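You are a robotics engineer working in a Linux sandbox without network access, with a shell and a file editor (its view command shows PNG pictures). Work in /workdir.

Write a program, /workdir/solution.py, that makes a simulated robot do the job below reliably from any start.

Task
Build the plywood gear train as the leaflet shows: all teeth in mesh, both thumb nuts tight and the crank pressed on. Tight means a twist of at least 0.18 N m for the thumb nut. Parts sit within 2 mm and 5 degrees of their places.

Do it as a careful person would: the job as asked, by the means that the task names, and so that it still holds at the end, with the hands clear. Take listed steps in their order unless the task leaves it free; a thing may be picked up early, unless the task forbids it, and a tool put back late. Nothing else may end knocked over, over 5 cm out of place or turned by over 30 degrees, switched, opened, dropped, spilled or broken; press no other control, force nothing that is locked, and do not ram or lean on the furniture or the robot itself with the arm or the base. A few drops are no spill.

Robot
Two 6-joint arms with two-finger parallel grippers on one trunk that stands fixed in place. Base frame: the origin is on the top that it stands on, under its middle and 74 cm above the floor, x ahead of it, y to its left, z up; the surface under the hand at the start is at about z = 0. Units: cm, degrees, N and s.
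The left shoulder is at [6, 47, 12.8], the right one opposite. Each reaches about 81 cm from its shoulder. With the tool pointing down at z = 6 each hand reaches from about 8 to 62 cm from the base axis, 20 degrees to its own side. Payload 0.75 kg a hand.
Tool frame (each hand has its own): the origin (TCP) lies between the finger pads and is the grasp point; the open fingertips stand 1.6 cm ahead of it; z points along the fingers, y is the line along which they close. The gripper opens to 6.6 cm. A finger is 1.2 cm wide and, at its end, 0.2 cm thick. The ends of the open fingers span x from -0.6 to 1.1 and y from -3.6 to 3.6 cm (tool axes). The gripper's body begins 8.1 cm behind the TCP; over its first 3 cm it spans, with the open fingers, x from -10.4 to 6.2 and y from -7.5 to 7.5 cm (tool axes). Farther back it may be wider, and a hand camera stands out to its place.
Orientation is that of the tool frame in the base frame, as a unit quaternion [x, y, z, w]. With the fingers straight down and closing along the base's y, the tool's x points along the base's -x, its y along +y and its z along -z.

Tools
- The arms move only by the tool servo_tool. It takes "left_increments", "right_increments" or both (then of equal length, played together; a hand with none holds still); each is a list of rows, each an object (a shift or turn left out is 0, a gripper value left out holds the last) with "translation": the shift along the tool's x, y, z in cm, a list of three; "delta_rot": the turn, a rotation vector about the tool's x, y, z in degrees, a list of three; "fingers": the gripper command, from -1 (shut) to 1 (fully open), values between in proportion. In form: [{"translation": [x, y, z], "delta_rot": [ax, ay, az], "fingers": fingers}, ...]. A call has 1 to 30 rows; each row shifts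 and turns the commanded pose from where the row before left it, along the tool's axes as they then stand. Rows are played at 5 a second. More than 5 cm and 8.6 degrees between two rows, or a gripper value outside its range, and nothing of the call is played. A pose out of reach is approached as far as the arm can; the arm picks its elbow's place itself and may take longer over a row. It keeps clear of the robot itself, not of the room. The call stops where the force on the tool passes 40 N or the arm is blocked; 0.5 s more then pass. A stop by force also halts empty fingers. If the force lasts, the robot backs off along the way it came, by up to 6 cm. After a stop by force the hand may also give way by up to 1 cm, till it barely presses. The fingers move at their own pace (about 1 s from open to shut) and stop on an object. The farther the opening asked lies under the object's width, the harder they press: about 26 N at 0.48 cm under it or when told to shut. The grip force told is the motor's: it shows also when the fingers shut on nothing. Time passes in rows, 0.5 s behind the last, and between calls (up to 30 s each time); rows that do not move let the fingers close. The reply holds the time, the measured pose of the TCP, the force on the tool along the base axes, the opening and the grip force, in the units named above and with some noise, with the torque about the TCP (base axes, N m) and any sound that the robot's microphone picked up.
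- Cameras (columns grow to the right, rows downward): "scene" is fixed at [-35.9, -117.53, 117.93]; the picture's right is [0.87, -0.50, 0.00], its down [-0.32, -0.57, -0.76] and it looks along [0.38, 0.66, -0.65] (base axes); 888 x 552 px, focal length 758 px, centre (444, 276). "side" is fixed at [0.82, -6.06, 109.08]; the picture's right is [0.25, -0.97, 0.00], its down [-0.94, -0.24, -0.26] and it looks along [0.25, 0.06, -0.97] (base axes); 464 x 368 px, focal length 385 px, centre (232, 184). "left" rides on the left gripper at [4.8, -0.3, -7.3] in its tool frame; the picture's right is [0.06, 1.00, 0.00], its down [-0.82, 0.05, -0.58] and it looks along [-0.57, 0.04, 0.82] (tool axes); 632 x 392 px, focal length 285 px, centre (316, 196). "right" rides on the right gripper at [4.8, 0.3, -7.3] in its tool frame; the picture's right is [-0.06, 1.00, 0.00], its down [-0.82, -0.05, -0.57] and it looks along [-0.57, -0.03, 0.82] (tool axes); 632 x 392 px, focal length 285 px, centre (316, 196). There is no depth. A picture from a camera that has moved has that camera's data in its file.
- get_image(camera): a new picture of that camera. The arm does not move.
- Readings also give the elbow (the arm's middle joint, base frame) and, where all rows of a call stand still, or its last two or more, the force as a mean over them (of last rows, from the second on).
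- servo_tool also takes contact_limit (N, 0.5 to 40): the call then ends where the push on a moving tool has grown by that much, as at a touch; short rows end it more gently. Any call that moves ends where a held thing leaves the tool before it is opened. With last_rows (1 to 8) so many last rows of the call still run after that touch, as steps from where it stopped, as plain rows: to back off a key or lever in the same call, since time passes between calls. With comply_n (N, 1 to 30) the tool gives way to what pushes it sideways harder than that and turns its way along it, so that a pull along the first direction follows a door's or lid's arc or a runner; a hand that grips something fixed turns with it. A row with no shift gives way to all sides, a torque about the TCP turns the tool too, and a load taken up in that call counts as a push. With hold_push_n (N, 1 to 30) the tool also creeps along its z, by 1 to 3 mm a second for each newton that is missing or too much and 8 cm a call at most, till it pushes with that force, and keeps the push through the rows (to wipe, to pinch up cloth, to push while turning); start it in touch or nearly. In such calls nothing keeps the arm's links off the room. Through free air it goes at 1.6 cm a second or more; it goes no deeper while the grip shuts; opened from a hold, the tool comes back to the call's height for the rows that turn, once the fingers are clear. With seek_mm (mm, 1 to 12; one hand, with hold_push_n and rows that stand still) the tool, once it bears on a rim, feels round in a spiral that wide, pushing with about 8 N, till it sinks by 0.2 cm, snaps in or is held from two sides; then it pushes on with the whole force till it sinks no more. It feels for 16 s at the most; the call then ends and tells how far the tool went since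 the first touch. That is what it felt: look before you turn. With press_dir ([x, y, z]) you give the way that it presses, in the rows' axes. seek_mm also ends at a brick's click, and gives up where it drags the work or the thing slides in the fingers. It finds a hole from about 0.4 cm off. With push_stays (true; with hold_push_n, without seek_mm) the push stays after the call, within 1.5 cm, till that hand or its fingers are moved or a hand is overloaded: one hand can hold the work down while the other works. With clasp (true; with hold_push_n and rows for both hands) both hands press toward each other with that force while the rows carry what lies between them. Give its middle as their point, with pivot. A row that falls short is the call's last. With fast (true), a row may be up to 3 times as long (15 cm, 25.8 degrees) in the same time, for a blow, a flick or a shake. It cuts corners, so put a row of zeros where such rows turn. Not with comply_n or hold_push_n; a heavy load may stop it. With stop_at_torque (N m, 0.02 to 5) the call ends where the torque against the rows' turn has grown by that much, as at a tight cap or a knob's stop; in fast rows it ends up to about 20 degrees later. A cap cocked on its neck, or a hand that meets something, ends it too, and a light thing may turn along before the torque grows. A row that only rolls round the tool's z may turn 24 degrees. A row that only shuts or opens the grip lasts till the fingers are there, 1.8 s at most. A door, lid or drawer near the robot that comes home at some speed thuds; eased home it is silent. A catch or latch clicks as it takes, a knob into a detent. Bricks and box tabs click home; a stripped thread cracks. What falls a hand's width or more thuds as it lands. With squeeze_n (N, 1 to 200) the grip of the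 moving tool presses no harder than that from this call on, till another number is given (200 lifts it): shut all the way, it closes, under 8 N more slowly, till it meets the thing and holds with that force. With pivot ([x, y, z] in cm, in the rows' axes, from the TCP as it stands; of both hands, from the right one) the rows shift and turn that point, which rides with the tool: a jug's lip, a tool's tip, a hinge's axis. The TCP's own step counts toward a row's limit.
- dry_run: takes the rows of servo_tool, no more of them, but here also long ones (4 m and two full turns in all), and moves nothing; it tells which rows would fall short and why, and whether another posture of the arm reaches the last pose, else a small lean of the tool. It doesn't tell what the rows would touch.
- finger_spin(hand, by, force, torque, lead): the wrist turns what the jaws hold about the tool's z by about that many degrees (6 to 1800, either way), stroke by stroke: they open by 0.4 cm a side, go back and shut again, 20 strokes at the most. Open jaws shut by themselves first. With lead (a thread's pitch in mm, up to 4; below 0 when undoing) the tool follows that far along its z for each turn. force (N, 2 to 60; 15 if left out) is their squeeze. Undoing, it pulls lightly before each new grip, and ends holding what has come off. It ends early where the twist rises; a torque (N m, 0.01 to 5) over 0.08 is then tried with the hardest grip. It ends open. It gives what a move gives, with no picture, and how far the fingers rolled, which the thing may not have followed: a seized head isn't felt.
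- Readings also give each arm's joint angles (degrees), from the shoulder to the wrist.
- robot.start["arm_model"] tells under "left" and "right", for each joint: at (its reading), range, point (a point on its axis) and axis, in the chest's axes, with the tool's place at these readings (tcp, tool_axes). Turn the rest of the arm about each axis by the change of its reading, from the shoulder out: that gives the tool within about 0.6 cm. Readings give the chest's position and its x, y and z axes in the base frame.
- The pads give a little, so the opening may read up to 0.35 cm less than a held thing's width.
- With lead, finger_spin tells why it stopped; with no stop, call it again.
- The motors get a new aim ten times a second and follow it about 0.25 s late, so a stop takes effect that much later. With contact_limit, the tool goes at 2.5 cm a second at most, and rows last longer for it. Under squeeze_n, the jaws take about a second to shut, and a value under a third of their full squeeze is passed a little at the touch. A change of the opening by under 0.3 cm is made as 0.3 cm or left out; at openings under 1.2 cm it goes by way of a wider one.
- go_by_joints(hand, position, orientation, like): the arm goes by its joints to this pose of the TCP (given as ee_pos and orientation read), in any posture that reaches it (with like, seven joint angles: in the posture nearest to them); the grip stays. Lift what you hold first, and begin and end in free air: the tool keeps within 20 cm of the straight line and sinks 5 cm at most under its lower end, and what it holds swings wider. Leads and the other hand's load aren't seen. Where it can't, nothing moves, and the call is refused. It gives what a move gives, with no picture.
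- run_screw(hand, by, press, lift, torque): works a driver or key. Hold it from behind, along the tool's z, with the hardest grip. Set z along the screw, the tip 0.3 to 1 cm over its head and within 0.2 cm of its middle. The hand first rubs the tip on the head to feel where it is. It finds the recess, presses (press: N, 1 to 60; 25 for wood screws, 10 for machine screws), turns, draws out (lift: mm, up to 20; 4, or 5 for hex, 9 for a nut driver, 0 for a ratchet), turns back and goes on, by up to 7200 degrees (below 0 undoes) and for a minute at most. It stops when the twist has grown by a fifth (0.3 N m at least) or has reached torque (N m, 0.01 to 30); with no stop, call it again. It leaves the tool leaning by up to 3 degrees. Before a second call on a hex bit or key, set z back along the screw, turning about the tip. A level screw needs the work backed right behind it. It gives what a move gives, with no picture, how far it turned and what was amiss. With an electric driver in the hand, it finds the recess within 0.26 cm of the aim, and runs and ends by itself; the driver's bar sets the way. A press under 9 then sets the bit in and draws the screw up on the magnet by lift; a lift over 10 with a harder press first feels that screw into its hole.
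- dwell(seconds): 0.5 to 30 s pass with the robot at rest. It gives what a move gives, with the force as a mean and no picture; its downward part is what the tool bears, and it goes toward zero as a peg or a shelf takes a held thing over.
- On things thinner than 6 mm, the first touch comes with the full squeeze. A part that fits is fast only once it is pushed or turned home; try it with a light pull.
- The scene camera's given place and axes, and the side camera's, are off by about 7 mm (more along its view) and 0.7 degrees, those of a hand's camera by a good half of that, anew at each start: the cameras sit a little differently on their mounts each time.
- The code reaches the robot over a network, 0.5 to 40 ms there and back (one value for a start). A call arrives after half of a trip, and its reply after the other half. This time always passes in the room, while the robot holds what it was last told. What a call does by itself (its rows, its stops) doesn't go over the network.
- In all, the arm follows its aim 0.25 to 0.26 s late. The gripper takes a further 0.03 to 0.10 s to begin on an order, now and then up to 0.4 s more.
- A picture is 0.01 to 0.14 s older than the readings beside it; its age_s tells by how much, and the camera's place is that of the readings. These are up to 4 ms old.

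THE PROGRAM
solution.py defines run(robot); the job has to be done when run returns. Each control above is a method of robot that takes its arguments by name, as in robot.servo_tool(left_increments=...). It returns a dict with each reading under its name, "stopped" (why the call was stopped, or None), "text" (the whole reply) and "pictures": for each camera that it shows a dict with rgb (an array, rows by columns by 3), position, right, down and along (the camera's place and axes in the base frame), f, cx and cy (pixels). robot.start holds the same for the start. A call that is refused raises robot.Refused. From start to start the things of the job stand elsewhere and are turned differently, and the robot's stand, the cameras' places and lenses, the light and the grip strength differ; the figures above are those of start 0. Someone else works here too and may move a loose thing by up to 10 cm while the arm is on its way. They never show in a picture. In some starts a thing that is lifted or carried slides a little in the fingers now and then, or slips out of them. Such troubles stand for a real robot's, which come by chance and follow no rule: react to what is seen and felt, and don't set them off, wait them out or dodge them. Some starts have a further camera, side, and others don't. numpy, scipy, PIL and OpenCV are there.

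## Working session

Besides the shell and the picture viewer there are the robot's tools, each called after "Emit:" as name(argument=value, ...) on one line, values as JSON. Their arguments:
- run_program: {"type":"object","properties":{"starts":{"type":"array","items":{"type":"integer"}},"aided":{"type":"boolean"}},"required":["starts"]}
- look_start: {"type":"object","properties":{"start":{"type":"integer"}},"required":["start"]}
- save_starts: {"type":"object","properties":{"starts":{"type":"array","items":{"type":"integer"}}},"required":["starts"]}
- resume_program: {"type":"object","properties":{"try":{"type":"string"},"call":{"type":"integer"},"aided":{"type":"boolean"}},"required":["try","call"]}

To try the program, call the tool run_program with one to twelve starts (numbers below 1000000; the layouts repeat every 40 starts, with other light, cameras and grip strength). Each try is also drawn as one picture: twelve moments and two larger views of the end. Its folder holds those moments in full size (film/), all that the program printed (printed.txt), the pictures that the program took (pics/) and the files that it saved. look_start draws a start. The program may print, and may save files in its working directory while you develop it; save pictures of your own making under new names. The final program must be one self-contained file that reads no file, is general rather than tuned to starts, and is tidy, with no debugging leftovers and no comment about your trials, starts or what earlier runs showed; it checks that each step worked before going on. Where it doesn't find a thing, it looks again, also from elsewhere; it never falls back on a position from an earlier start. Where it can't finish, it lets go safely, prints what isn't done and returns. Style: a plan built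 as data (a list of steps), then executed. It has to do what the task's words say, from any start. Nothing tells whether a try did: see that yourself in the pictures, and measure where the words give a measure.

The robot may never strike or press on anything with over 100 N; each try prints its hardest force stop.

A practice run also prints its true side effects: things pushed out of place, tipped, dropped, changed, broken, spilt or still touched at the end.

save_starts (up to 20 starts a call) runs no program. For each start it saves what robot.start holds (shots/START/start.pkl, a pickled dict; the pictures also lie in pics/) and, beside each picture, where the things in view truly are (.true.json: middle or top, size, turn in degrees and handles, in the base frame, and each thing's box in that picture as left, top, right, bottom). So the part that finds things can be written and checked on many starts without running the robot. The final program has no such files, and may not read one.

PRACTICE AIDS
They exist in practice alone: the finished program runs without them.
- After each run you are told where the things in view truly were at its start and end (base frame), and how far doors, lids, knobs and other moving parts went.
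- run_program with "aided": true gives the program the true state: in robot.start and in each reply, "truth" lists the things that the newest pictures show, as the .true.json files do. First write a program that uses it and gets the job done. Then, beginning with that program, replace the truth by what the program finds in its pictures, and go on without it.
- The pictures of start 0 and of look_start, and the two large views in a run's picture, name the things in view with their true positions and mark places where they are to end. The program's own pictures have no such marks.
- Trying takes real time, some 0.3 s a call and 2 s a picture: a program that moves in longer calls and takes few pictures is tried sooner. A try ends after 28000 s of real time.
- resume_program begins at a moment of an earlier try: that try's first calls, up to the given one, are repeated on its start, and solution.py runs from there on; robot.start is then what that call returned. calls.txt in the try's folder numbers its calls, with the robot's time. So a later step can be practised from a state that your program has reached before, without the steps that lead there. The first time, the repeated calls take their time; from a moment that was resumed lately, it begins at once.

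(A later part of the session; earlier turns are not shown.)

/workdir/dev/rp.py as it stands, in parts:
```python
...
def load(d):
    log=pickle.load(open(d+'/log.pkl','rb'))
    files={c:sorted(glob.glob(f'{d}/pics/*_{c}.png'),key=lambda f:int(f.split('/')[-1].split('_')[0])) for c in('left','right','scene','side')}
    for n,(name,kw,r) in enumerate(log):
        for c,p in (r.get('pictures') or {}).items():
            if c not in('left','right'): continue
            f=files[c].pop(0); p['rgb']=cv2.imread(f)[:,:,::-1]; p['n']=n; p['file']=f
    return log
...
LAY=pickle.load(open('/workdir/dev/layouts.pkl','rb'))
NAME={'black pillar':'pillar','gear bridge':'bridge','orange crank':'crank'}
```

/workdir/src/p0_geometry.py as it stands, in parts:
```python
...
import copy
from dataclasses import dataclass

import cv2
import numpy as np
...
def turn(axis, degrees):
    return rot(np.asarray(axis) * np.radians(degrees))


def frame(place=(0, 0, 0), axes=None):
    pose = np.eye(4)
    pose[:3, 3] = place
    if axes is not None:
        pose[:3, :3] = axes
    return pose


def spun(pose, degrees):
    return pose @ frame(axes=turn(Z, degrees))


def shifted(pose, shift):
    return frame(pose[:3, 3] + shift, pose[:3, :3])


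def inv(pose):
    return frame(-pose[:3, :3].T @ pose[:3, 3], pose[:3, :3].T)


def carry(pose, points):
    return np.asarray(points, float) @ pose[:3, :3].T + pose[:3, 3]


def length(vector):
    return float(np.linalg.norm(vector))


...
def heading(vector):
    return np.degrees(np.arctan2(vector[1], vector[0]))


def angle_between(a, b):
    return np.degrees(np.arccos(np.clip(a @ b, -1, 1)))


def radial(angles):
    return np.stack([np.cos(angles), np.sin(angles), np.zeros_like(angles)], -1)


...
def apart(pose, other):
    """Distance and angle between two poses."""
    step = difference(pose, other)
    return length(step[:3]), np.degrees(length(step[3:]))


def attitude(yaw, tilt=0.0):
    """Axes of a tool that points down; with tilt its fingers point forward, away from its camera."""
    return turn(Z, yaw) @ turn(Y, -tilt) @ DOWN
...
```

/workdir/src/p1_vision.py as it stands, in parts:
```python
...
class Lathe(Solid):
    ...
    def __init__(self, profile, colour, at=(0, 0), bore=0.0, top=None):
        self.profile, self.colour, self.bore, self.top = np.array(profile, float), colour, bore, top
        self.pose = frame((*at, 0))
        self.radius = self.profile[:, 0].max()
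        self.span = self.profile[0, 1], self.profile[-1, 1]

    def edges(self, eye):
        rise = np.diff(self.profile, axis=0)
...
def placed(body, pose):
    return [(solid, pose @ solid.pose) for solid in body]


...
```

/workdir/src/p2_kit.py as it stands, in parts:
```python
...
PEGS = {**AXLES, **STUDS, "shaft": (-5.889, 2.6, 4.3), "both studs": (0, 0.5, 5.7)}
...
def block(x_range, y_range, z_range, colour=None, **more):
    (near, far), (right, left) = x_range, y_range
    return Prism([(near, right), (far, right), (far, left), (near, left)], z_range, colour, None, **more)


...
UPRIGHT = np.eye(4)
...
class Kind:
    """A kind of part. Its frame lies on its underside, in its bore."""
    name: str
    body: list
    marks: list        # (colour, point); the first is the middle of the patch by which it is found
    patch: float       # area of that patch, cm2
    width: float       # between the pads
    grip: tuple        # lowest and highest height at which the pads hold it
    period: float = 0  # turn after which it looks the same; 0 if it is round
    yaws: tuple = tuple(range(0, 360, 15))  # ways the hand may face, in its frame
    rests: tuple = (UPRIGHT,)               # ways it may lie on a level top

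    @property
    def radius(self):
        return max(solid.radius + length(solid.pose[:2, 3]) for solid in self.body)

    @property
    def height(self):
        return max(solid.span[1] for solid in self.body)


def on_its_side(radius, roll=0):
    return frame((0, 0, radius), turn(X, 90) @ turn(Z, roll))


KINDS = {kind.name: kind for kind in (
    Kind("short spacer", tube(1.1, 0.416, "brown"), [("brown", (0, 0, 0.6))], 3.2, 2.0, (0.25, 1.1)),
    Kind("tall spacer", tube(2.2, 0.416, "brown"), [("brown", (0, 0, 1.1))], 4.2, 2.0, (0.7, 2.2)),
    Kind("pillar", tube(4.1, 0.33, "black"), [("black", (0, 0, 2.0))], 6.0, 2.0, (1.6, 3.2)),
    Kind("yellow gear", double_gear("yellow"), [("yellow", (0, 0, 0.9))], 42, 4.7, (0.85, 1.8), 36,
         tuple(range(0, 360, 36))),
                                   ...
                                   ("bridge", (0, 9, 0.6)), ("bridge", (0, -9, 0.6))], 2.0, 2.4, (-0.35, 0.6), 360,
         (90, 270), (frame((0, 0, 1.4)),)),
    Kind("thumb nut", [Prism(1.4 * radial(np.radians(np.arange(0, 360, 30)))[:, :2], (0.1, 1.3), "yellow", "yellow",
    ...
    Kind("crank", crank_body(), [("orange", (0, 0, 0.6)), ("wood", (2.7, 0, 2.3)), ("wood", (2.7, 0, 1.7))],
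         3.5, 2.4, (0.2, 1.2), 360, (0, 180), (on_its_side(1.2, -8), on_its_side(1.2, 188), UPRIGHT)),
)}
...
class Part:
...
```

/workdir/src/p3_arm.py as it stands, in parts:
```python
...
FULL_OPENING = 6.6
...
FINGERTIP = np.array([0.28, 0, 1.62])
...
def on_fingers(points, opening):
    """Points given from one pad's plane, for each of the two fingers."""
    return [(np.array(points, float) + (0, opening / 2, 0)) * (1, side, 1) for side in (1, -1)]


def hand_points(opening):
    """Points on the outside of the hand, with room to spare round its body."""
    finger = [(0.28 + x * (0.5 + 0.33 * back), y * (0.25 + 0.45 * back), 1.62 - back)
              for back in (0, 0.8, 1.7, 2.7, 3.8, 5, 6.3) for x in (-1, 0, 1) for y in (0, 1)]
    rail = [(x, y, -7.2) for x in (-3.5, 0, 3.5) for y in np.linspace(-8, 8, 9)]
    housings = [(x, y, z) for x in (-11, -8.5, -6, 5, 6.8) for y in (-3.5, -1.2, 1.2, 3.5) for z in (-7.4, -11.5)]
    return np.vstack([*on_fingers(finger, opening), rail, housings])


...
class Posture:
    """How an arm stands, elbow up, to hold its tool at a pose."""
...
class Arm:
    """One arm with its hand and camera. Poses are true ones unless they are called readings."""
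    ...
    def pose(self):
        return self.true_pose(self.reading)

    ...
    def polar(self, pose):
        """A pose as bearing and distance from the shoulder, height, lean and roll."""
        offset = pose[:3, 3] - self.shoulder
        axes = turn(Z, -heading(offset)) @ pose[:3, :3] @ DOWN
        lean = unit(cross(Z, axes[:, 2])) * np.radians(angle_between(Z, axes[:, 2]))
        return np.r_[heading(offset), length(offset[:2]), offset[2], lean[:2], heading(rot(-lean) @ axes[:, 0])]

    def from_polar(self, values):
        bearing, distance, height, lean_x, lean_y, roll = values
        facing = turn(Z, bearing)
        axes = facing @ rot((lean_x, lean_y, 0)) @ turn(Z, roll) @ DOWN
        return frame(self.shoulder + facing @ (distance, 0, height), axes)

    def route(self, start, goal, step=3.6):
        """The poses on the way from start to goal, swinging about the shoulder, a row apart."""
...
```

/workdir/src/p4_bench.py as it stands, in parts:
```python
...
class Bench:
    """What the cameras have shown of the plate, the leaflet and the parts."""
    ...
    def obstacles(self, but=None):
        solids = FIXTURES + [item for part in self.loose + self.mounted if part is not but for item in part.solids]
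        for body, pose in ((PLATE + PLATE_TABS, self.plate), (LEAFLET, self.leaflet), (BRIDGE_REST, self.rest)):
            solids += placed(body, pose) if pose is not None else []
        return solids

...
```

```bash
cd /workdir && cat src/p4_bench.py src/hooks.py src/p9_survey_test.py src/build.py dev/rp.py dev/s1.py
```

```text
from p3_arm import *

# ---------------------------------------------------------------- what lies where

NEEDED = {"pillar": 2, "thumb nut": 2}


class Bench:
    """What the cameras have shown of the plate, the leaflet and the parts."""

    def __init__(self):
        self.plate = self.leaflet = self.rest = None
        self.loose, self.mounted = [], []

    def obstacles(self, but=None):
        solids = FIXTURES + [item for part in self.loose + self.mounted if part is not but for item in part.solids]
        for body, pose in ((PLATE + PLATE_TABS, self.plate), (LEAFLET, self.leaflet), (BRIDGE_REST, self.rest)):
            solids += placed(body, pose) if pose is not None else []
        return solids

    def find_plate(self, shots):
        """Finds the plate from each arm's shots, and with it how each hand is misread."""
        sights = []
        for arm, taken in shots.items():
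            patch = find_patch([arm.view_of(shot) for shot in taken], "plate", PLATE_TOP, 15.4, 27)
            for shot in taken if patch is not None else ():
                tip = frame(shot.reading[:3, 3])
                model = inv(tip) @ patch @ frame((2.5, -0.5, 0))
                fit = Fit(arm.view_of(shot), [(PLATE, model, False)], tip, [2, 2, 0.7, 4, 4, 4], (40, 24, 12, 6, 3))
                DEBUG("plate0", fit.view, fit, None)  # DEV
                if fit.support > 0.7 and fit.count > 380:
                    sights.append((arm, shot.reading, fit.pose @ model, fit.covariance))
        if {sight[0] for sight in sights} != set(shots):
            return
        first = sights[0][2]
        plate = frame((*first[:2, 3], PLATE_TOP), turn(Z, heading(first[:3, 0])))
        # What the turned wrists do not explain is an error in the plate's place.
        rows, errors, weights = [np.diag([0.15] * 3 + [20] * 6)], [np.zeros(9)], np.r_[[3] * 3, [120] * 3]
        for arm, reading, seen, _ in sights:
            row = np.zeros((6, 9))
            row[:2, :2], row[:, 2] = np.eye(2), np.r_[cross(Z, reading[:3, 3] - plate[:3, 3]), Z]
            column = 3 + 3 * list(shots).index(arm)
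            row[3:, column:column + 3] = Posture(arm.shoulder, reading).wrist_axes
            rows.append(row * weights[:, None])
            errors.append(difference(plate @ inv(seen) @ reading, reading) * weights)
        x, y, yaw = np.linalg.lstsq(np.vstack(rows), np.concatenate(errors), rcond=None)[0][:3]
        self.plate = nudged(plate, np.array([-x, -y, 0, 0, 0, -yaw]))
        for arm, reading, seen, covariance in sights:
            arm.misreading.learn(reading, self.plate @ inv(seen) @ reading, covariance)

    def find_leaflet(self, views):
        patch = find_patch(views, "paper", 0, 3, 42)
        if patch is not None:
            self.leaflet = patch @ frame((-1.5, 0, 0))

    def locate(self, arm, shot):
        """The view of a shot, set right by the plate and what is mounted on it if enough of them shows."""
        view, tool = arm.view_of(shot), arm.true_pose(shot.reading)
        tip, held = frame(tool[:3, 3]), placed(arm.held.kind.body, tool @ arm.hold) if arm.held else []
        model = [(PLATE, inv(tip) @ self.plate, False)]
        model += [(part.kind.body, inv(tip) @ part.pose, part.kind.period > 0) for part in self.mounted]
        fit = Fit(view, model, tip, [0.4, 0.4, 0.4, 1, 1, 1], (14, 7, 3), held)
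        if fit.support < 0.5 or fit.count < 50:
            return view, False
        correction = tip @ inv(fit.pose)
        arm.misreading.learn(shot.reading, correction @ tool, fit.covariance)
        return view.seen_from(correction @ view.pose), True

    def ground(self, view, pixel, height):
        """Where a mark so high above the plate or the table lies, and the level under it."""
        point = view.on_level(pixel, PLATE_TOP + height)
        if PLATE[0].room(carry(inv(self.plate), [point]) * (1, 1, 0) - Z * 0.5)[0] < 0:
            return point, PLATE_TOP
        return view.on_level(pixel, height), 0.0

    def guesses(self, view, kind, pixel, area):
        """The poses worth trying for a part whose first mark is a patch in the picture."""
        colours, marks = zip(*kind.marks)
        spins = np.arange(0, kind.period or 1, 4.5 if kind.period < 360 else 6)
        scored = []
        for rest in kind.rests:
            point, level = self.ground(view, pixel, carry(rest, marks[0])[2])
            local = carry(inv(view.pose), point)
            size = area * local[2] ** 3 / length(local) / view.f ** 2 / kind.patch
            if not (0.35 < size < 2.0 and -4 < point[0] < 68 and abs(point[1]) < 62 and length(local) < 60):
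                continue
            if hidden(point[None], view.eye, self.backdrop(), 0.1).any():
                continue
            for spin in spins:
                pose = frame(axes=turn(Z, spin)) @ rest
                pose = shifted(pose, point - carry(pose, marks[0]))
                points = carry(pose, marks)
                score = sum(view.vote(point[None, None], colour).item() for colour, point in zip(colours, points))
                scored.append((score if len(marks) > 1 else 1, pose))
        scored.sort(key=lambda item: -item[0])
        return [pose for score, pose in scored[:8 if len(marks) == 1 else 4] if score > 0.2 * len(marks)]

    def backdrop(self):
        """Solids whose colours could be taken for a loose part's."""
        solids = FIXTURES + placed(PLATE[1:], self.plate) + [item for part in self.mounted for item in part.solids]
        return solids + (placed(LEAFLET, shifted(self.leaflet, X)) if self.leaflet is not None else [])

    def sightings(self, view, kinds):
        """The loose parts of these kinds in a view; no two overlap."""
        found, blockers = [], placed(PLATE, self.plate) + [item for part in self.mounted for item in part.solids]
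        for kind in kinds:
            for pixel, area in view.blobs(kind.marks[0][0]):
                fits = []
                for guess in self.guesses(view, kind, pixel, area):
                    reach = int(np.clip(0.9 * view.f / length(guess[:3, 3] - view.eye), 5, 16))
                    fits.append(fit_body(view, kind.body, guess, [0.8, 0.8, 0.25, 1, 1, 8], (reach, 4), blockers))
                if fits:
                    best = max(fits, key=lambda fit: fit.count * fit.support)
                    fit = fit_body(view, kind.body, best.pose, [0.5, 0.5, 0.15, 0.7, 0.7, 5], (4, 3), blockers)
                    DEBUG('sight', view, fit, kind)  # DEV
                    if fit.support > 0.5 and fit.count > 22:
                        found.append(Part(kind, fit.pose, fit.support - length(fit.pose[:3, 3] - view.eye) / 100))
        return without_overlaps(found)

    def wanted(self):
        """How many parts of each kind are yet to be mounted."""
        counts = {kind: NEEDED.get(name, 1) - sum(part.kind is kind for part in self.mounted)
                  for name, kind in KINDS.items()}
        return {kind: count for kind, count in counts.items() if count > 0}

    def missing(self):
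        return [kind for kind, count in self.wanted().items() if sum(part.kind is kind for part in self.loose) < count]

    def register(self, view):
        """Takes note of the loose parts in a view, and returns them."""
        wanted = self.wanted()
        seen = self.sightings(view, wanted)
        stale = [part for part in self.loose if any(new.kind is part.kind and overlap(new, part)
                                                    and new.trust > part.trust - 0.15 for new in seen)]
        parts, self.loose = without_overlaps(seen + [part for part in self.loose if part not in stale]), []
        for kind, count in wanted.items():
            self.loose += [part for part in parts if part.kind is kind][:count]
        for part in self.loose:
            if part.kind.name == "bridge" and self.rest is None:
                self.rest = part.pose
        return [part for part in seen if part in self.loose]


def overlap(part, other):
    """Whether two parts would lie in each other."""
    return any(solid.room((carry(inv(pose), [carry(b.pose, b.kind.marks[0][1])]) * (1, 1, 0)) + Z * solid.span[0])[0] < 0.7
               for a, b in ((part, other), (other, part)) for solid, pose in a.solids)


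def without_overlaps(parts):
    """The parts that no better seen one is in the way of, the best first."""
    kept = []
    for part in sorted(parts, key=lambda part: -part.trust - 0.02 * part.kind.radius):
        if not any(overlap(part, other) for other in kept):
            kept.append(part)
    return kept


# DEV hooks
import pickle as _pickle, time as _time
_plain_run = run
class _Logged:
    def __init__(s, robot):
        s.r, s.start, s.Refused, s.log = robot, robot.start, robot.Refused, [('start', {}, _strip(robot.start))]
    def __getattr__(s, name):
        def call(**kw):
            try: reply = getattr(s.r, name)(**kw)
            except s.r.Refused as e:
                s.log.append((name, kw, {'refused': str(e)})); raise
            s.log.append((name, kw, _strip(reply))); return reply
        return call
def _strip(reply):
    return {k: ({c: {a: b for a, b in p.items() if a != 'rgb'} for c, p in v.items()} if k == 'pictures' else v) for k, v in reply.items()}
def run(robot):
    global _ROBOT
    np.set_printoptions(precision=2, suppress=True, linewidth=200)
    _ROBOT = _Logged(robot)
    try: _plain_run(_ROBOT)
    finally: _pickle.dump(_ROBOT.log, open('log.pkl', 'wb'))
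from p3_arm import *
STOPS = [(42, 20, 0, 8), (29, 22, 0, 0), (16, 22, 0, 0), (8, 24, 0, -12), (28, 36, -80, -10), (28, 20, -80, 0), (24, 8, -80, 0)]
def run(robot):
    for side in ('left','right'):
        arm=Arm(robot,side)
        if side=='left':
            o=Arm(robot,'right'); o.move(frame((28,-47,22),attitude(0)))
        else: arm=o
        for x,y,yaw,tilt in STOPS:
            goal=frame((x,y*arm.sign,26),attitude(yaw*arm.sign,tilt))
            r=arm.move(goal); print(side,Posture(arm.shoulder,goal).possible,r['stopped'],np.round(difference(arm.reading,goal)*[1,1,1,57,57,57],2))
            arm.photograph()
        arm.move(frame((28,47*arm.sign,22),attitude(0)))
import sys,re
args=sys.argv[1:]; final='final' in args
files=[a for a in args if a.endswith('.py')]
import glob,os
os.chdir('/workdir/src')
base=sorted(f for f in glob.glob('p[0-8]_*.py'))
out=[]
for f in base+files+([] if final else ['hooks.py']):
    t=open(f).read()
    t=re.sub(r'^from p\d_\w+ import \*\n\n?','',t,flags=re.M)
    if final: t=''.join(l for l in t.splitlines(True) if '# DEV' not in l)
    out.append(t.strip('\n'))
open('/workdir/solution.py','w').write('\n\n\n'.join(out)+'\n')
print(sum(t.count('\n') for t in out),'lines')
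import sys,pickle,glob,cv2,numpy as np
sys.path.insert(0,'/workdir/src'); sys.path.insert(0,'/workdir/dev')
from mont import montage
np.set_printoptions(precision=2,suppress=True,linewidth=200)
def load(d):
    log=pickle.load(open(d+'/log.pkl','rb'))
    files={c:sorted(glob.glob(f'{d}/pics/*_{c}.png'),key=lambda f:int(f.split('/')[-1].split('_')[0])) for c in('left','right','scene','side')}
    for n,(name,kw,r) in enumerate(log):
        for c,p in (r.get('pictures') or {}).items():
            if c not in('left','right'): continue
            f=files[c].pop(0); p['rgb']=cv2.imread(f)[:,:,::-1]; p['n']=n; p['file']=f
    return log
class End(BaseException): pass
class Replay:
    class Refused(Exception): pass
    def __init__(s,d): s.log=load(d); s.start=s.log[0][2]; s.n=0
    def __getattr__(s,name):
        def call(**kw):
            s.n+=1
            if s.n>=len(s.log) or s.log[s.n][0]!=name: raise End(s.n)
            r=s.log[s.n][2]
            if 'refused' in r: raise s.Refused(r['refused'])
            return r
        return call
def draw(view,fits,s=2,gamma=0.8,crop=None):
    im=(np.clip(view.rgb[:,:,::-1]*0.48,0,1)**gamma*255).astype(np.uint8)
    im[view.clear==0]=im[view.clear==0]//2+np.uint8([50,0,0])
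    im=cv2.resize(im,None,fx=s,fy=s,interpolation=cv2.INTER_CUBIC)
    for f in fits:
        if not hasattr(f,'debug'): continue
        for p,h in zip(*f.debug):
            cv2.circle(im,tuple(np.round(((p+.5)*s-.5)*8).astype(int)),8,(0,255,0) if h else (255,0,255),-1,cv2.LINE_AA,3)
    if crop is not None:
        x,y,w,h=crop; x=int(np.clip(x-w/2,0,632-w));y=int(np.clip(y-h/2,0,392-h)); im=im[int(y*s):int((y+h)*s),int(x*s):int((x+w)*s)]
    return im
LAY=pickle.load(open('/workdir/dev/layouts.pkl','rb'))
NAME={'black pillar':'pillar','gear bridge':'bridge','orange crank':'crank'}
from rp import *
from p4_bench import *
import time
ims=[]
for s in map(int,sys.argv[1:]):
    R=Replay(glob.glob(f'/workdir/runs/00[78]_start{s}')[0]); t=time.time()
    arms={h:Arm(R,h) for h in('left','right')}; shots=[]
    for h,a in arms.items(): shots.append((a,Shot(R.start['pictures'][h],a.reading,a.opening)))
    for name,kw,r in R.log[1:]:
        if name=='get_image':
            a=arms[kw['camera']]; shots.append((a,Shot(r['pictures'][a.side],a.reading,a.opening)))
        else: [a.note(r) for a in arms.values()]
    first=[shots[i] for i in (8,7,6,2,5,15,14,13,9,12)]
    for a in arms.values():
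        m=a.mount; a.calibrate([x for b,x in first if b is a])
    B=Bench(); B.find_plate({a:[x for b,x in first if b is a] for a in arms.values()})
    print(s,'plate',B.plate[:2,3],round(heading(B.plate[:,0]),1),[(len(a.misreading.samples),a.misreading.at(a.reading)*[1,1,1,57,57,57]) for a in arms.values()],round(time.time()-t,1))
    V=[B.locate(a,x)[0] for a,x in first]
    B.find_leaflet(V); L=[t for t in LAY[s]['things'] if t['name']=='leaflet']
    if L: print('   leaflet',B.leaflet[:2,3]+9.65*B.leaflet[:2,0]-L[0]['centre'][:2],round(heading(B.leaflet[:,0])-90-L[0]['yaw']))
    truth=[(NAME.get(t['name'],t['name']),np.array(t['centre'])) for t in LAY[s]['things']]
    def hook(tag,v,f,k):
        if tag!='sight': return
        c=carry(f.pose,[1.15,0,1.5] if k.name=='crank' else [0,0,0]); d=min(length((p-c)[:2]) for n,p in truth if n==k.name)
        if (d>1.5 and f.support>.45) or (d<1.5 and f.support<.55):
            ims.append((cv2.resize(draw(v,[f],2,crop=(*v.pixels(f.pose[:3,3]),90,90)),(180,180)),f'{s}{k.name[:7]} {d:.0f} {f.support:.2f} {f.count}'))
    HOOK[:]=[hook]
    for v in V: B.register(v)
    print('   missing',[k.name for k in B.missing()],round(time.time()-t,1))
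    out=[]
    for p in B.loose:
        c=carry(p.pose,[1.15,0,1.5] if p.kind.name=='crank' else [0,0,0]); d=min(length((q-c)[:2]) for n,q in truth if n==p.kind.name)
        out.append(f'{p.kind.name[:5]} {d:.1f}/{p.trust:.2f}'+('!!' if d>1.5 else ''))
    print('   ',' '.join(out))
if ims: cv2.imwrite('/workdir/tmp/m.png',montage([i for i,_ in ims[:60]],10,1,[l for _,l in ims]))
```

View /workdir/start0/pics/000_scene.png

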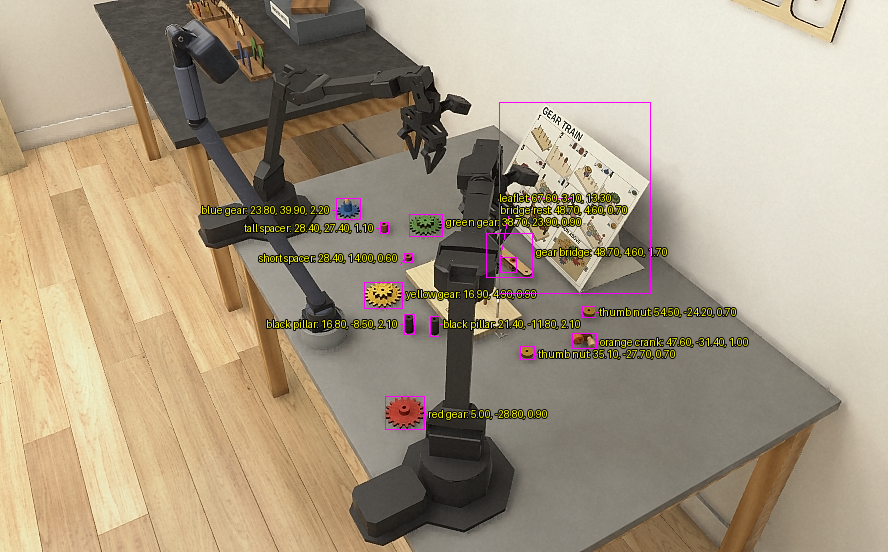

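```bash
cd /workdir && ls runs | tail -20; ls shots/0 shots/0/pics; python -c "
import pickle
L=pickle.load(open('dev/layouts.pkl','rb'))
print(L[0])
"; cat dev/mont.py; cat shots/0/pics/000_scene.true.json | head -c 2500
```

```text
003_start1
004_start0
005_start0
006_start0
006_start2
006_start8
007_start0
007_start1
007_start10
007_start11
007_start2
007_start3
007_start4
007_start5
007_start6
007_start7
007_start8
007_start9
shots/0:
pics
start.pkl

shots/0/pics:
000_left.json
000_left.png
000_left.true.json
000_right.json
000_right.png
000_right.true.json
000_scene.json
000_scene.png
000_scene.true.json
000_side.json
000_side.png
000_side.true.json
{'things': [{'name': 'short spacer', 'centre': [28.4, 14.0, 0.6], 'size': [2.0, 2.0, 1.1], 'yaw': 21.0, 'tilt': 0, 'foot_top_z': [0.0, 1.1], 'box': [307, 0, 326, 8]}, {'name': 'tall spacer', 'centre': [28.4, 27.4, 1.1], 'size': [2.0, 2.0, 2.2], 'yaw': -133.0, 'tilt': 0, 'foot_top_z': [0.0, 2.2], 'box': [437, 0, 467, 18]}, {'name': 'black pillar', 'centre': [21.4, -11.8, 2.1], 'size': [2.0, 2.0, 4.1], 'yaw': -52.0, 'tilt': 0, 'foot_top_z': [0.0, 4.1]}, {'name': 'black pillar', 'centre': [16.8, -8.5, 2.1], 'size': [2.0, 2.0, 4.1], 'yaw': -48.0, 'tilt': 0, 'foot_top_z': [0.0, 4.1]}, {'name': 'blue gear', 'centre': [23.8, 39.9, 2.2], 'size': [6.3, 6.2, 4.3], 'yaw': 75.0, 'tilt': 0, 'foot_top_z': [0.0, 4.3]}, {'name': 'yellow gear', 'centre': [16.9, 4.9, 0.9], 'size': [8.7, 8.7, 1.8], 'yaw': 123.0, 'tilt': 0, 'foot_top_z': [0.0, 1.8]}, {'name': 'green gear', 'centre': [38.7, 23.9, 0.9], 'size': [8.7, 8.7, 1.8], 'yaw': 99.0, 'tilt': 0, 'foot_top_z': [0.0, 1.8], 'box': [358, 66, 431, 139]}, {'name': 'red gear', 'centre': [5.0, -28.8, 0.9], 'size': [7.9, 7.8, 1.8], 'yaw': 130.0, 'tilt': 0, 'foot_top_z': [0.0, 1.8]}, {'name': 'gear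 bridge', 'centre': [48.7, 4.6, 1.7], 'size': [24.8, 2.4, 0.6], 'yaw': -86.0, 'tilt': 0, 'foot_top_z': [1.4, 2.0], 'box': [193, 165, 332, 187]}, {'name': 'thumb nut', 'centre': [54.5, -24.2, 0.7], 'size': [2.8, 2.8, 1.3], 'yaw': 37.0, 'tilt': 0, 'foot_top_z': [0.0, 1.3]}, {'name': 'thumb nut', 'centre': [35.1, -27.7, 0.7], 'size': [2.8, 2.8, 1.3], 'yaw': -39.0, 'tilt': 0, 'foot_top_z': [0.0, 1.3]}, {'name': 'orange crank', 'centre': [47.6, -31.4, 1.0], 'size': [4.7, 2.4, 3.0], 'yaw': -18.0, 'tilt': 90, 'foot_top_z': [-0.5, 2.6]}, {'name': 'bridge rest', 'centre': [48.7, 4.6, 0.7], 'size': [15.0, 3.0, 1.4], 'yaw': -86.0, 'tilt': 0, 'foot_top_z': [0.0, 1.4], 'box': [201, 159, 295, 178]}, {'name': 'leaflet', 'centre': [67.6, 3.1, 13.3], 'size': [42.0, 19.3, 26.5], 'yaw': -92.0, 'tilt': 0, 'foot_top_z': [0.0, 26.5], 'box': [88, 215, 381, 392]}], 'plate': array([[ 0.99862953, -0.05233596,  0.        , 34.37732543],
       [ 0.05233596,  0.99862953,  0.        , -6.30947672],
       [ 0.        ,  0.        ,  1.        ,  1.8       ],
       [ 0.        ,  0.        ,  0.        ,  1.        ]])}
import sys, cv2, numpy as np
def montage(ims, cols, scale=1.0, labels=None):
    ims=[cv2.resize(i,None,fx=scale,fy=scale,interpolation=cv2.INTER_AREA if scale<1 else cv2.INTER_CUBIC) for i in ims]
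    h=max(i.shape[0] for i in ims); w=max(i.shape[1] for i in ims)
    rows=(len(ims)+cols-1)//cols
    M=np.zeros((rows*h,cols*w,3),np.uint8)
    for k,i in enumerate(ims):
        r,c=divmod(k,cols)
        M[r*h:r*h+i.shape[0],c*w:c*w+i.shape[1]]=i
        if labels: 
            cv2.putText(M,str(labels[k]),(c*w+4,r*h+16),0,0.5,(0,0,0),3)
            cv2.putText(M,str(labels[k]),(c*w+4,r*h+16),0,0.5,(0,255,255),1)
    return M
if __name__=='__main__':
    out,cols,scale=sys.argv[1],int(sys.argv[2]),float(sys.argv[3])
    fs=sys.argv[4:]
    cv2.imwrite(out,montage([cv2.imread(f) for f in fs],cols,scale,[f.replace('pics/','').replace('.png','')[-22:] for f in fs]))
{"time_s": 0.0, "things": [{"name": "short spacer", "centre": [28.4, 14.0, 0.6], "size": [2.0, 2.0, 1.1], "yaw": 21.0, "tilt": 0, "foot_top_z": [0.0, 1.1], "box": [404, 253, 412, 262]}, {"name": "tall spacer", "centre": [28.4, 27.4, 1.1], "size": [2.0, 2.0, 2.2], "yaw": -133.0, "tilt": 0, "foot_top_z": [0.0, 2.2], "box": [380, 222, 388, 233]}, {"name": "black pillar", "centre": [21.4, -11.8, 2.1], "size": [2.0, 2.0, 4.1], "yaw": -52.0, "tilt": 0, "foot_top_z": [0.0, 4.1], "box": [430, 316, 439, 336]}, {"name": "black pillar", "centre": [16.8, -8.5, 2.1], "size": [2.0, 2.0, 4.1], "yaw": -48.0, "tilt": 0, "foot_top_z": [0.0, 4.1], "box": [404, 314, 414, 334]}, {"name": "blue gear", "centre": [23.8, 39.9, 2.2], "size": [6.3, 6.2, 4.3], "yaw": 75.0, "tilt": 0, "foot_top_z": [0.0, 4.3], "box": [336, 198, 360, 219]}, {"name": "yellow gear", "centre": [16.9, 4.9, 0.9], "size": [8.7, 8.7, 1.8], "yaw": 123.0, "tilt": 0, "foot_top_z": [0.0, 1.8], "box": [364, 282, 402, 308]}, {"name": "green gear", "centre": [38.7, 23.9, 0.9], "size": [8.7, 8.7, 1.8], "yaw": 99.0, "tilt": 0, "foot_top_z": [0.0, 1.8], "box": [409, 214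, 442, 236]}, {"name": "red gear", "centre": [5.0, -28.8, 0.9], "size": [7.9, 7.8, 1.8], "yaw": 130.0, "tilt": 0, "foot_top_z": [0.0, 1.8], "box": [385, 396, 424, 429]}, {"name": "gear bridge", "centre": [48.7, 4.6, 1.7], "size": [24.8, 2.4, 0.6], "yaw": -86.0, "tilt": 0, "foot_top_z": [1.4, 2.0], "box": [486, 233, 532, 277]}, {"name": "thumb nut", "centre": [54.5, -24.2, 0.7], "size": [2.8, 2.8, 1.3], "yaw": 37.0, "tilt": 0, "foot_top_z": [0.0, 1.3], "box": [582, 306, 595, 317]}, {"name": "thumb nut", "centre": [35.1, -27.7, 0.7], "size": [2.8, 2.8, 1.3], "yaw": -39.0, "tilt": 0, "foot_top_z": [0.0, 1.3], "box": [520, 346, 534, 359]}, {"name": "orange crank", "centre": [47.6, -31.4, 1.0], "size": [4.7, 2.4, 3.0], "yaw": -18.0, "tilt": 90, "foot_top_z": [-0.5, 2.6], "box": [572, 333, 596, 348]}, {"name": "bridge rest", "centre": [48.7, 4.6, 0.7], "size": [15.0, 3.0, 1.4], "yaw": -86.0, "tilt": 0, "foot_top_z": [0.0, 1.4], "box": [500, 257, 516, 272]}, {"name": "leaflet", "centre": [67.6, 3.1, 13.3], "size": [42.0, 19.3, 26.5], "yaw": -92.0, "tilt": 0, "foot_top_z": [0.0, 26.5], "box": [499, 102, 650, 293]}]}
```

```bash
cd /workdir && ls runs/006_start0/pics | head -50; ls tmp | head -80; python dev/mont.py tmp/m.png 2 1 runs/007_start0/pics/*6_left.png runs/007_start0/pics/*4_left.png runs/007_start0/pics/*2_left.png $(ls runs/007_start0/pics/*_right.png | sed -n 2p) 2>&1 | tail -3
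```

```text
000_left.json
000_left.png
000_right.json
000_right.png
000_scene.json
000_scene.png
000_side.json
000_side.png
004_right.json
004_right.png
007_right.json
007_right.png
009_right.json
009_right.png
011_right.json
011_right.png
013_right.json
013_right.png
016_right.json
016_right.png
018_right.json
018_right.png
020_right.json
020_right.png
022_right.json
022_right.png
025_right.json
025_right.png
027_right.json
027_right.png
029_right.json
029_right.png
031_right.json
031_right.png
035_right.json
035_right.png
038_right.json
038_right.png
041_right.json
041_right.png
045_right.json
045_right.png
048_right.json
048_right.png
051_right.json
051_right.png
054_right.json
054_right.png
058_right.json
058_right.png
a.txt
m.png
m2.png
m3.png
prof
         ~~~~~~~~~~^^^^^^^^^^^^^^^^^^^^^^^^^^^^^^^^^^^^^^^^^^^^^^^^^^^^^^^^^^^^^^^^^^^^^^^^^^^^^^^^^^^^^^^
cv2.error: OpenCV(4.12.0) /io/opencv/modules/imgproc/src/resize.cpp:4208: error: (-215:Assertion failed) !ssize.empty() in function 'resize'
```

```bash
cd /workdir && python dev/mont.py tmp/m.png 3 0.8 $(ls runs/007_start0/pics/*_left.png | sed -n 2,8p) $(ls runs/007_start0/pics/*_right.png | sed -n 2,3p)
```

```text
(no output)
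```

View /workdir/tmp/m.png

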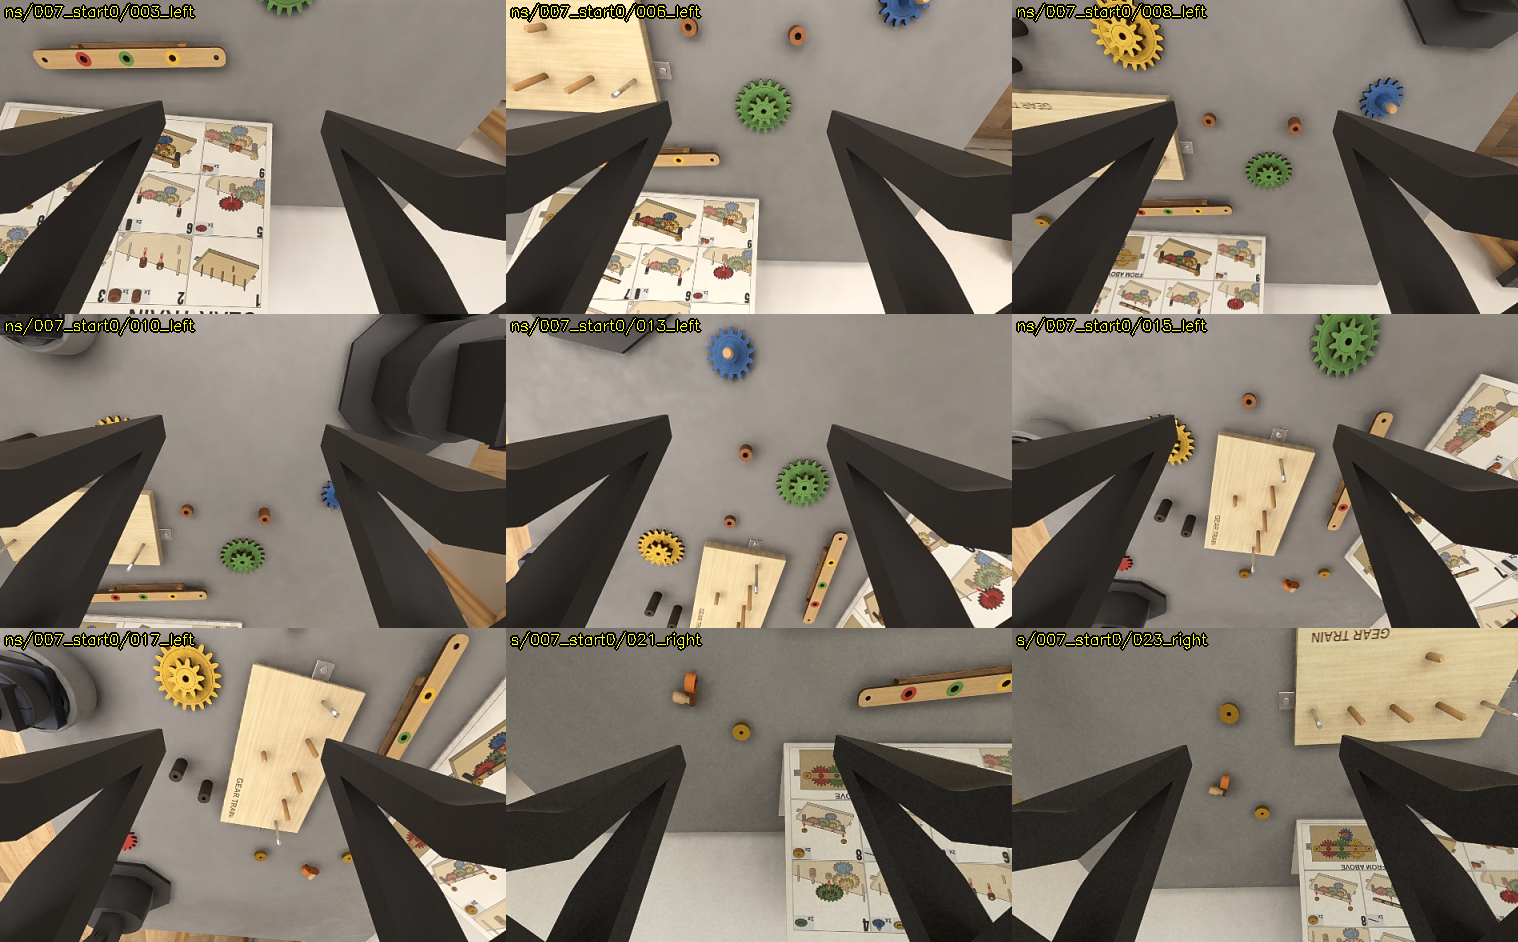

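```bash
cd /workdir && python - <<'EOF'
import re
p='src/p1_vision.py'; t=open(p).read()
t=t.replace('''        self.span = self.profile[0, 1], self.profile[-1, 1]
''','''        self.span = self.profile[0, 1], self.profile[-1, 1]
        self.points = self.radius * radial(np.radians(np.arange(0, 360, 30)))
''')
open(p,'w').write(t)
p='src/p2_kit.py'; t=open(p).read()
t=t.replace('''    rests: tuple = (UPRIGHT,)               # ways it may lie on a level top
''','''    rests: tuple = (UPRIGHT,)               # ways it may lie on a level top
    offsets: tuple = (0,)                   # where along its y the hand may take it
    fallen: tuple = (0, 1.05, 2.0)          # x, z and width of the grip by which it is stood up
''')
t=t.replace('''        return max(solid.span[1] for solid in self.body)
''','''        return max(solid.span[1] for solid in self.body)

    @cached_property
    def points(self):
        return np.vstack([carry(solid.pose, solid.points[::1 + len(solid.points) // 40] + height * Z)
                          for solid in self.body for height in solid.span])
''')
t=t.replace('''(90, 270), (frame((0, 0, 1.4)),)),''','''(90, 270), (frame((0, 0, 1.4)),), (-2.8, 0, 2.8)),''')
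t=t.replace('''(on_its_side(1.2, -8), on_its_side(1.2, 188), UPRIGHT)),''','''(on_its_side(1.2, -8), on_its_side(1.2, 188), UPRIGHT),
         fallen=(1.15, 1.05, 4.7)),''')
open(p,'w').write(t)
p='src/p0_geometry.py'; t=open(p).read()
t=t.replace('from dataclasses import dataclass\n','from dataclasses import dataclass\nfrom functools import cached_property\n')
t=t.replace('''def inv(pose):''','''def levelled(pose):
    return frame(pose[:3, 3], turn(Z, heading(pose[:3, 0])))


def inv(pose):''')
t+='''LOGS = []  # DEV
def LOG(*a): [h(*a) for h in LOGS]  # DEV
'''
open(p,'w').write(t)
p='src/p3_arm.py'; t=open(p).read()
t=t.replace('''    return np.vstack([*on_fingers(finger, opening), rail, housings])''','''    wrist = [(x, y, z) for x in (-4, 4) for y in (-4, 4) for z in (-16, -21)]
    return np.vstack([*on_fingers(finger, opening), rail, housings, wrist])''')
open(p,'w').write(t)
EOF
cat > src/p5_ways.py <<'EOF'
from p4_bench import *

# ---------------------------------------------------------------- choosing grips and ways

TRAVEL = 9.3       # height that the hand and its load keep on their way
BACK_OFF = 6.0     # from so far behind its grip the hand looks at a part
TABLE = placed([block((-100, 200), (-200, 200), (-50, 0))], UPRIGHT)
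TILTS = (0, 10, 20, 30, 40, 47, -12, -22, -30)


def clearance(poses, points, obstacles):
    """For each pose of the tool, the least room between points that ride with it and the obstacles."""
    cloud = np.vstack([carry(pose, points) for pose in poses])
    room = np.min([solid.room(carry(inv(pose), cloud)) for solid, pose in obstacles], axis=0)
    return room.reshape(len(poses), -1).min(1)


def raised(tool, points):
    """The tool's pose at the height for travelling."""
    return shifted(tool, Z * max(0.0, TRAVEL - carry(tool, points)[:, 2].min()))


def backed(tool, distance):
    return tool @ frame((0, 0, -distance))


def span_of(part):
    """The width of a part between the pads, and the opening with which the hand comes and goes."""
    width = part.kind.width if part.upright else part.kind.fallen[2]
    return width, min(width + 1.5, FULL_OPENING)


def grips(part, tilt, offset=0.0, yaws=None):
    """Poses of the tool that hold a part as it lies."""
    kind, (sine, cosine) = part.kind, np.abs(radial(np.radians(tilt))[1::-1])
    if part.upright:
        (low, high), base, yaws = kind.grip, levelled(part.pose), yaws or kind.yaws
    else:
        place = carry(part.pose, (kind.fallen[0], 0, kind.fallen[1]))
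        base = frame((*place[:2], part.pose[2, 3] - kind.body[0].radius), turn(Z, heading(part.pose[:3, 2])))
        (low, high), yaws = (0.2, 2.0), (0, 180)
    depth = min(0.65, (high - low) / 2)
    pad = FINGERTIP * (kind.name != "thumb nut", 0, 1) - depth * Z
    point = np.array([0, offset, low + depth * cosine + 0.49 * sine])
    return [base @ frame(point - attitude(yaw, tilt) @ pad, attitude(yaw, tilt)) for yaw in yaws]


def cheapest(arm, tools, opening, obstacles, load=(), approach=(0,)):
    """The cost of the easiest of some poses of the tool, and its number; the cost is infinite if none will do."""
    hand, costs = hand_points(opening), np.full(len(tools), np.inf)
    points = np.vstack([hand, *load])
    for k, tool in enumerate(tools):
        posture = Posture(arm.shoulder, tool)
        if posture.possible and all(Posture(arm.shoulder, raised(backed(tool, back), points)).possible
                                    for back in {0, approach[-1]}):
            costs[k] = ((posture.roll / 110) ** 2 + (posture.twist / 50) ** 2 + angle_between(tool[:3, 2], -Z) / 20
                        + max(0, posture.span - 52) / 5)
    chosen = np.flatnonzero(np.isfinite(costs))
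    if len(chosen):
        room = clearance([backed(tools[k], back) for k in chosen for back in approach], hand, obstacles + TABLE)
        room = room.reshape(len(chosen), -1).min(1)
        costs[chosen] += np.where(room < 0.3, np.inf, 6 * np.maximum(0, 1.2 - room))
    return costs.min(), int(costs.argmin())


@dataclass
class Transfer:
    """How one arm brings a part to one of some goals."""
    cost: float
    arm: Arm
    part: Part
    tilt: float
    offset: float
    yaws: tuple
    goals: list

    def grip(self, obstacles):
        """The cost of the best grip on the part where it now lies, and that grip."""
        tools = grips(self.part, self.tilt, self.offset, self.yaws)
        cost, k = cheapest(self.arm, tools, span_of(self.part)[1], obstacles, approach=(0, 3, BACK_OFF))
        return cost, tools[k]


def transfers(arms, part, obstacles, tilts):
    """The ways to take a part, each with the part's pose in the hand."""
    kind = part.kind
    groups = [(yaw,) for yaw in kind.yaws] if kind.period == 360 and part.upright else [None]
    for arm, tilt, offset, yaws in product(arms, tilts, kind.offsets, groups):
        transfer = Transfer(0, arm, part, tilt, offset, yaws, [])
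        transfer.cost, tool = transfer.grip(obstacles)
        if np.isfinite(transfer.cost):
            yield transfer, inv(tool) @ part.pose


def best_transfer(options, goals, obstacles):
    """The easiest of the ways to take a part that also gets it to a goal, or None."""
    best = None
    for transfer, hold in sorted(options, key=lambda option: option[0].cost):
        if best and transfer.cost > best.cost:
            break
        part, tools = transfer.part, [goal @ inv(hold) for goal in goals]
        cost = transfer.cost + abs(transfer.offset) / 3 + cheapest(
            transfer.arm, tools, span_of(part)[1], obstacles, [carry(hold, part.kind.points)])[0]
        if cost < (best.cost if best else np.inf):
            best = replace(transfer, cost=cost, goals=goals)
    return best


def set_down_poses(part, spot):
    """Poses in which a part may be let go at a spot. One that has lain on its side may still lean a little."""
    leans = (0,) if part.upright else (-17, 17)
    return [frame(spot + Z * part.kind.body[0].radius * abs(np.sin(np.radians(lean))), turn(Z, spin) @ turn(X, lean))
            for spin in range(0, 360, 15) for lean in leans]


def plan_transfer(arms, part, goals, tilts, obstacles):
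    """The next transfer of a part: to a goal, or to a free spot on the table from which it gets there more easily."""
    direct = best_transfer(transfers(arms, part, obstacles, tilts), goals, obstacles) if part.upright else None
    if direct and direct.cost < 7 or part.kind.name == "bridge":
        return direct
    spots = np.array([(x, y, 0) for x in range(8, 58, 3) for y in range(-42, 43, 3)], float)
    spots = spots[clearance(list(map(frame, spots)), [Z * 0.1], obstacles) > part.kind.radius + 2.5]
    nearest = min(arms, key=lambda arm: length(arm.shoulder - part.pose[:3, 3]))
    mounting = min(arms, key=lambda arm: length(arm.shoulder - goals[0][:3, 3]))
    spots = sorted(spots, key=lambda spot: length(spot - goals[0][:3, 3]) / 8 + sum(
        max(0, abs(length(spot - arm.shoulder) - 40) - 8) ** 2 / 8 for arm in (nearest, mounting)))
    options, plans = list(transfers(arms, part, obstacles, TILTS)), [(direct.cost - 4, direct)] if direct else []
    for spot in spots[:60]:
        first = best_transfer(options, set_down_poses(part, spot), obstacles)
        if first:
            standing = Part(part.kind, frame(spot, turn(Z, heading(goals[0][:3, 0]))))
            second = best_transfer(transfers(arms, standing, obstacles, tilts), goals, obstacles)
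            if second:
                plans.append((first.cost + second.cost, first))
        if len(plans) > 3:
            break
    if not plans and not part.upright:
        plans = [(0, first) for spot in sorted(spots, key=lambda spot: length(spot - part.pose[:3, 3]))[:40:4]
                 if (first := best_transfer(options, set_down_poses(part, spot), obstacles))]
    return min(plans, key=lambda plan: plan[0])[1] if plans else None


def way_to(arm, goal, obstacles):
    """Poses that lead a hand and its load to a goal: up, across, and down."""
    points = np.vstack([hand_points(FULL_OPENING)] + ([carry(arm.hold, arm.held.kind.points)] if arm.held else []))
    tall = [(solid, pose) for solid, pose in obstacles if solid.span[1] > 8]
    ends = [raised(pose, points) for pose in (arm.pose, goal)]
    enough, ways = min(2.5, clearance(ends, points, tall).min() - 0.2), []
    for pull, lift in ((0, 0), (0, 4), (6, 0), (6, 5), (12, 5), (-6, 5), (12, 12), (18, 8)):
        vias = [arm.from_polar(arm.polar(end) + (0, -pull, lift, 0, 0, 0)) for end in ends] if pull or lift else []
        way = [ends[0], *vias, ends[1]]
        poses = [pose for start, end in zip(way, way[1:]) for pose in arm.route(start, end)]
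        room = min(clearance(poses, points, tall).min(), enough)
        room -= 3 * (not all(Posture(arm.shoulder, pose).possible for pose in poses[2:-2]))
        room -= max(0, TRAVEL - 0.8 - min(carry(pose, points)[:, 2].min() for pose in poses))
        ways.append((room, way))
        if room >= enough:
            break
    way = [arm.pose] + max(ways, key=lambda item: item[0])[1] + [goal]
    return [pose for before, pose in zip(way, way[1:-1]) if max(apart(before, pose)) > 0.3] + [goal]
EOF
sed -i 's/^from dataclasses import dataclass$/from dataclasses import dataclass, replace/; s/^from functools import cached_property$/from functools import cached_property\nfrom itertools import product/' src/p0_geometry.py
cat > dev/pl1.py <<'EOF'
from rp import *
from p5_ways import *
import time
PL=[("short spacer","middle axle",0),("tall spacer","right axle",0),("yellow gear","left axle",0),("blue gear","front axle",0),("green gear","middle axle",1.1),("red gear","right axle",2.2),("pillar","left stud",0),("pillar","right stud",0),("bridge","both studs",4.1),("thumb nut","left stud",4.7),("thumb nut","right stud",4.7),("crank","shaft",3.05)]
class R: start=pickle.load(open('/workdir/shots/0/start.pkl','rb'))
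def bench(s):
    B=Bench(); B.plate=LAY[s]['plate']
    for t in LAY[s]['things']:
        n=NAME.get(t['name'],t['name']); c=np.array(t['centre'])
        if n=='leaflet': B.leaflet=frame((*c[:2],0),turn(Z,t['yaw']+90))@frame((-9.65,0,0))
        elif n=='crank':
            P=frame(axes=turn(Z,t['yaw']))@KINDS[n].rests[0]; P=shifted(P,(c-carry(P,(1.15,0,1.5)))*(1,1,0)); B.loose.append(Part(KINDS[n],P))
        elif n=='bridge': P=frame((*c[:2],1.4),turn(Z,t['yaw']+90)); B.loose.append(Part(KINDS[n],P)); B.rest=P
        elif n in KINDS: B.loose.append(Part(KINDS[n],frame((*c[:2],0),turn(Z,t['yaw']))))
    return B
if __name__=='__main__':
  for s in map(int,sys.argv[1:]):
    arms=[Arm(R,h) for h in('left','right')]; B=bench(s); out=[]; t0=time.time()
    for name,peg,z in PL:
        G=B.plate@frame((*PEGS[peg][:2],z))
        goals=[G] if name=='bridge' else [spun(G,-90)] if name=='crank' else [spun(G,a) for a in range(0,360,18)]
        tilts=(0,) if name in('thumb nut','crank') else TILTS[:5] if name=='bridge' else (0,10,20,-12)
        part=min((p for p in B.loose if p.kind.name==name),key=lambda p:-p.pose[1,3]*np.sign(PEGS[peg][1] or 1)); o=name[:3]+':'
        for hop in range(4):
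            T=plan_transfer(arms,part,goals,tilts,B.obstacles(part))
            if T is None: o+='NONE!!!!'; break
            o+=f'{T.arm.side[0]}{T.tilt}({T.cost:.0f})'
            if T.goals is goals: break
            part.pose=frame(T.goals[0][:3,3]*(1,1,0),turn(Z,37)); o+='>'
        B.loose.remove(part); part.pose=goals[0]; B.mounted.append(part); out.append(o)
    print(s,' '.join(out),f'{time.time()-t0:.0f}s',flush=True)
EOF
cd dev && python pl1.py $(seq 0 11)
```

```text
0 sho:l20(5) tal:l0(0)>r0(0) yel:r10(1) blu:l10(1) gre:l20(3) red:r0(0) pil:l10(1) pil:r0(4) bri:l20(4) thu:r0(1)>l0(0) thu:r0(0) cra:r40(9)>r0(6) 18s
1 sho:l0(2) tal:l10(1) yel:l0(0) blu:l0(0) gre:l0(0) red:r10(1) pil:r0(0)>l0(0) pil:r0(5) bri:l0(1) thu:r0(0)>l0(0) thu:r-12(1)>r0(0) cra:NONE!!!! 27s
2 sho:l10(4) tal:l20(3) yel:l20(4) blu:l0(0) gre:l10(1) red:r0(0) pil:l20(2) pil:r0(4) bri:l10(2) thu:r0(0)>l0(0) thu:r0(0) cra:r40(9)>l0(5) 8s
3 sho:l20(5) tal:l20(4) yel:l0(0) blu:l0(0) gre:l10(1) red:r0(0) pil:r0(0)>l0(0) pil:r0(4) bri:r10(2) thu:r0(0)>l0(0) thu:r0(0) cra:NONE!!!! 32s
4 sho:l0(3) tal:l0(0) yel:l0(0) blu:l0(0) gre:l0(0) red:r10(2) pil:l20(2) pil:r0(5) bri:l0(1) thu:r0(0)>l0(0) thu:r0(0) cra:r-22(9)>l0(6) 10s
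5 sho:l10(4) tal:l10(2) yel:l0(0) blu:l0(0) gre:l0(0) red:r0(0) pil:r0(0)>l0(0) pil:r0(4) bri:r0(1) thu:r0(0)>l0(0) thu:r0(0) cra:r-30(8)>l0(5) 17s
6 sho:l0(3) tal:r10(1) yel:l0(0) blu:l0(0) gre:l0(0) red:r0(1) pil:r0(1)>l0(0) pil:r0(5) bri:l0(2) thu:l0(0) thu:r0(0) cra:NONE!!!! 28s
7 sho:l10(4) tal:l0(0) yel:l0(0) blu:l0(0) gre:l0(0) red:r10(2) pil:l20(2) pil:r0(3) bri:l0(0) thu:r0(0)>l0(0) thu:r-12(1)>r0(0) cra:r40(9)>l0(6) 12s
8 sho:l0(2) tal:l0(0) yel:l0(0) blu:l0(0) gre:l0(0) red:r10(2) pil:l0(0) pil:r0(3) bri:l10(3) thu:r0(0)>l0(0) thu:r0(1) cra:r-30(10)>l0(5) 11s
9 sho:r0(3) tal:l20(3) yel:l0(0) blu:l0(0) gre:l10(1) red:r0(0) pil:r10(2) pil:r0(4) bri:r10(1) thu:r0(0)>l0(0) thu:r0(0) cra:r-22(10)>r0(5) 6s
10 sho:l20(5) tal:l0(0)>r0(0) yel:l10(1) blu:l10(1) gre:l20(3) red:r0(0) pil:l10(2) pil:r0(4) bri:r0(1) thu:r0(0)>l0(0) thu:r0(0) cra:r-30(8)>r0(6) 7s
11 sho:l0(3) tal:l10(2) yel:l0(0) blu:l0(0) gre:l0(1) red:r0(1) pil:r0(2)>l0(0) pil:r0(3) bri:r20(4) thu:l-12(2)>l0(0) thu:r0(0) cra:NONE!!!! 23s
```

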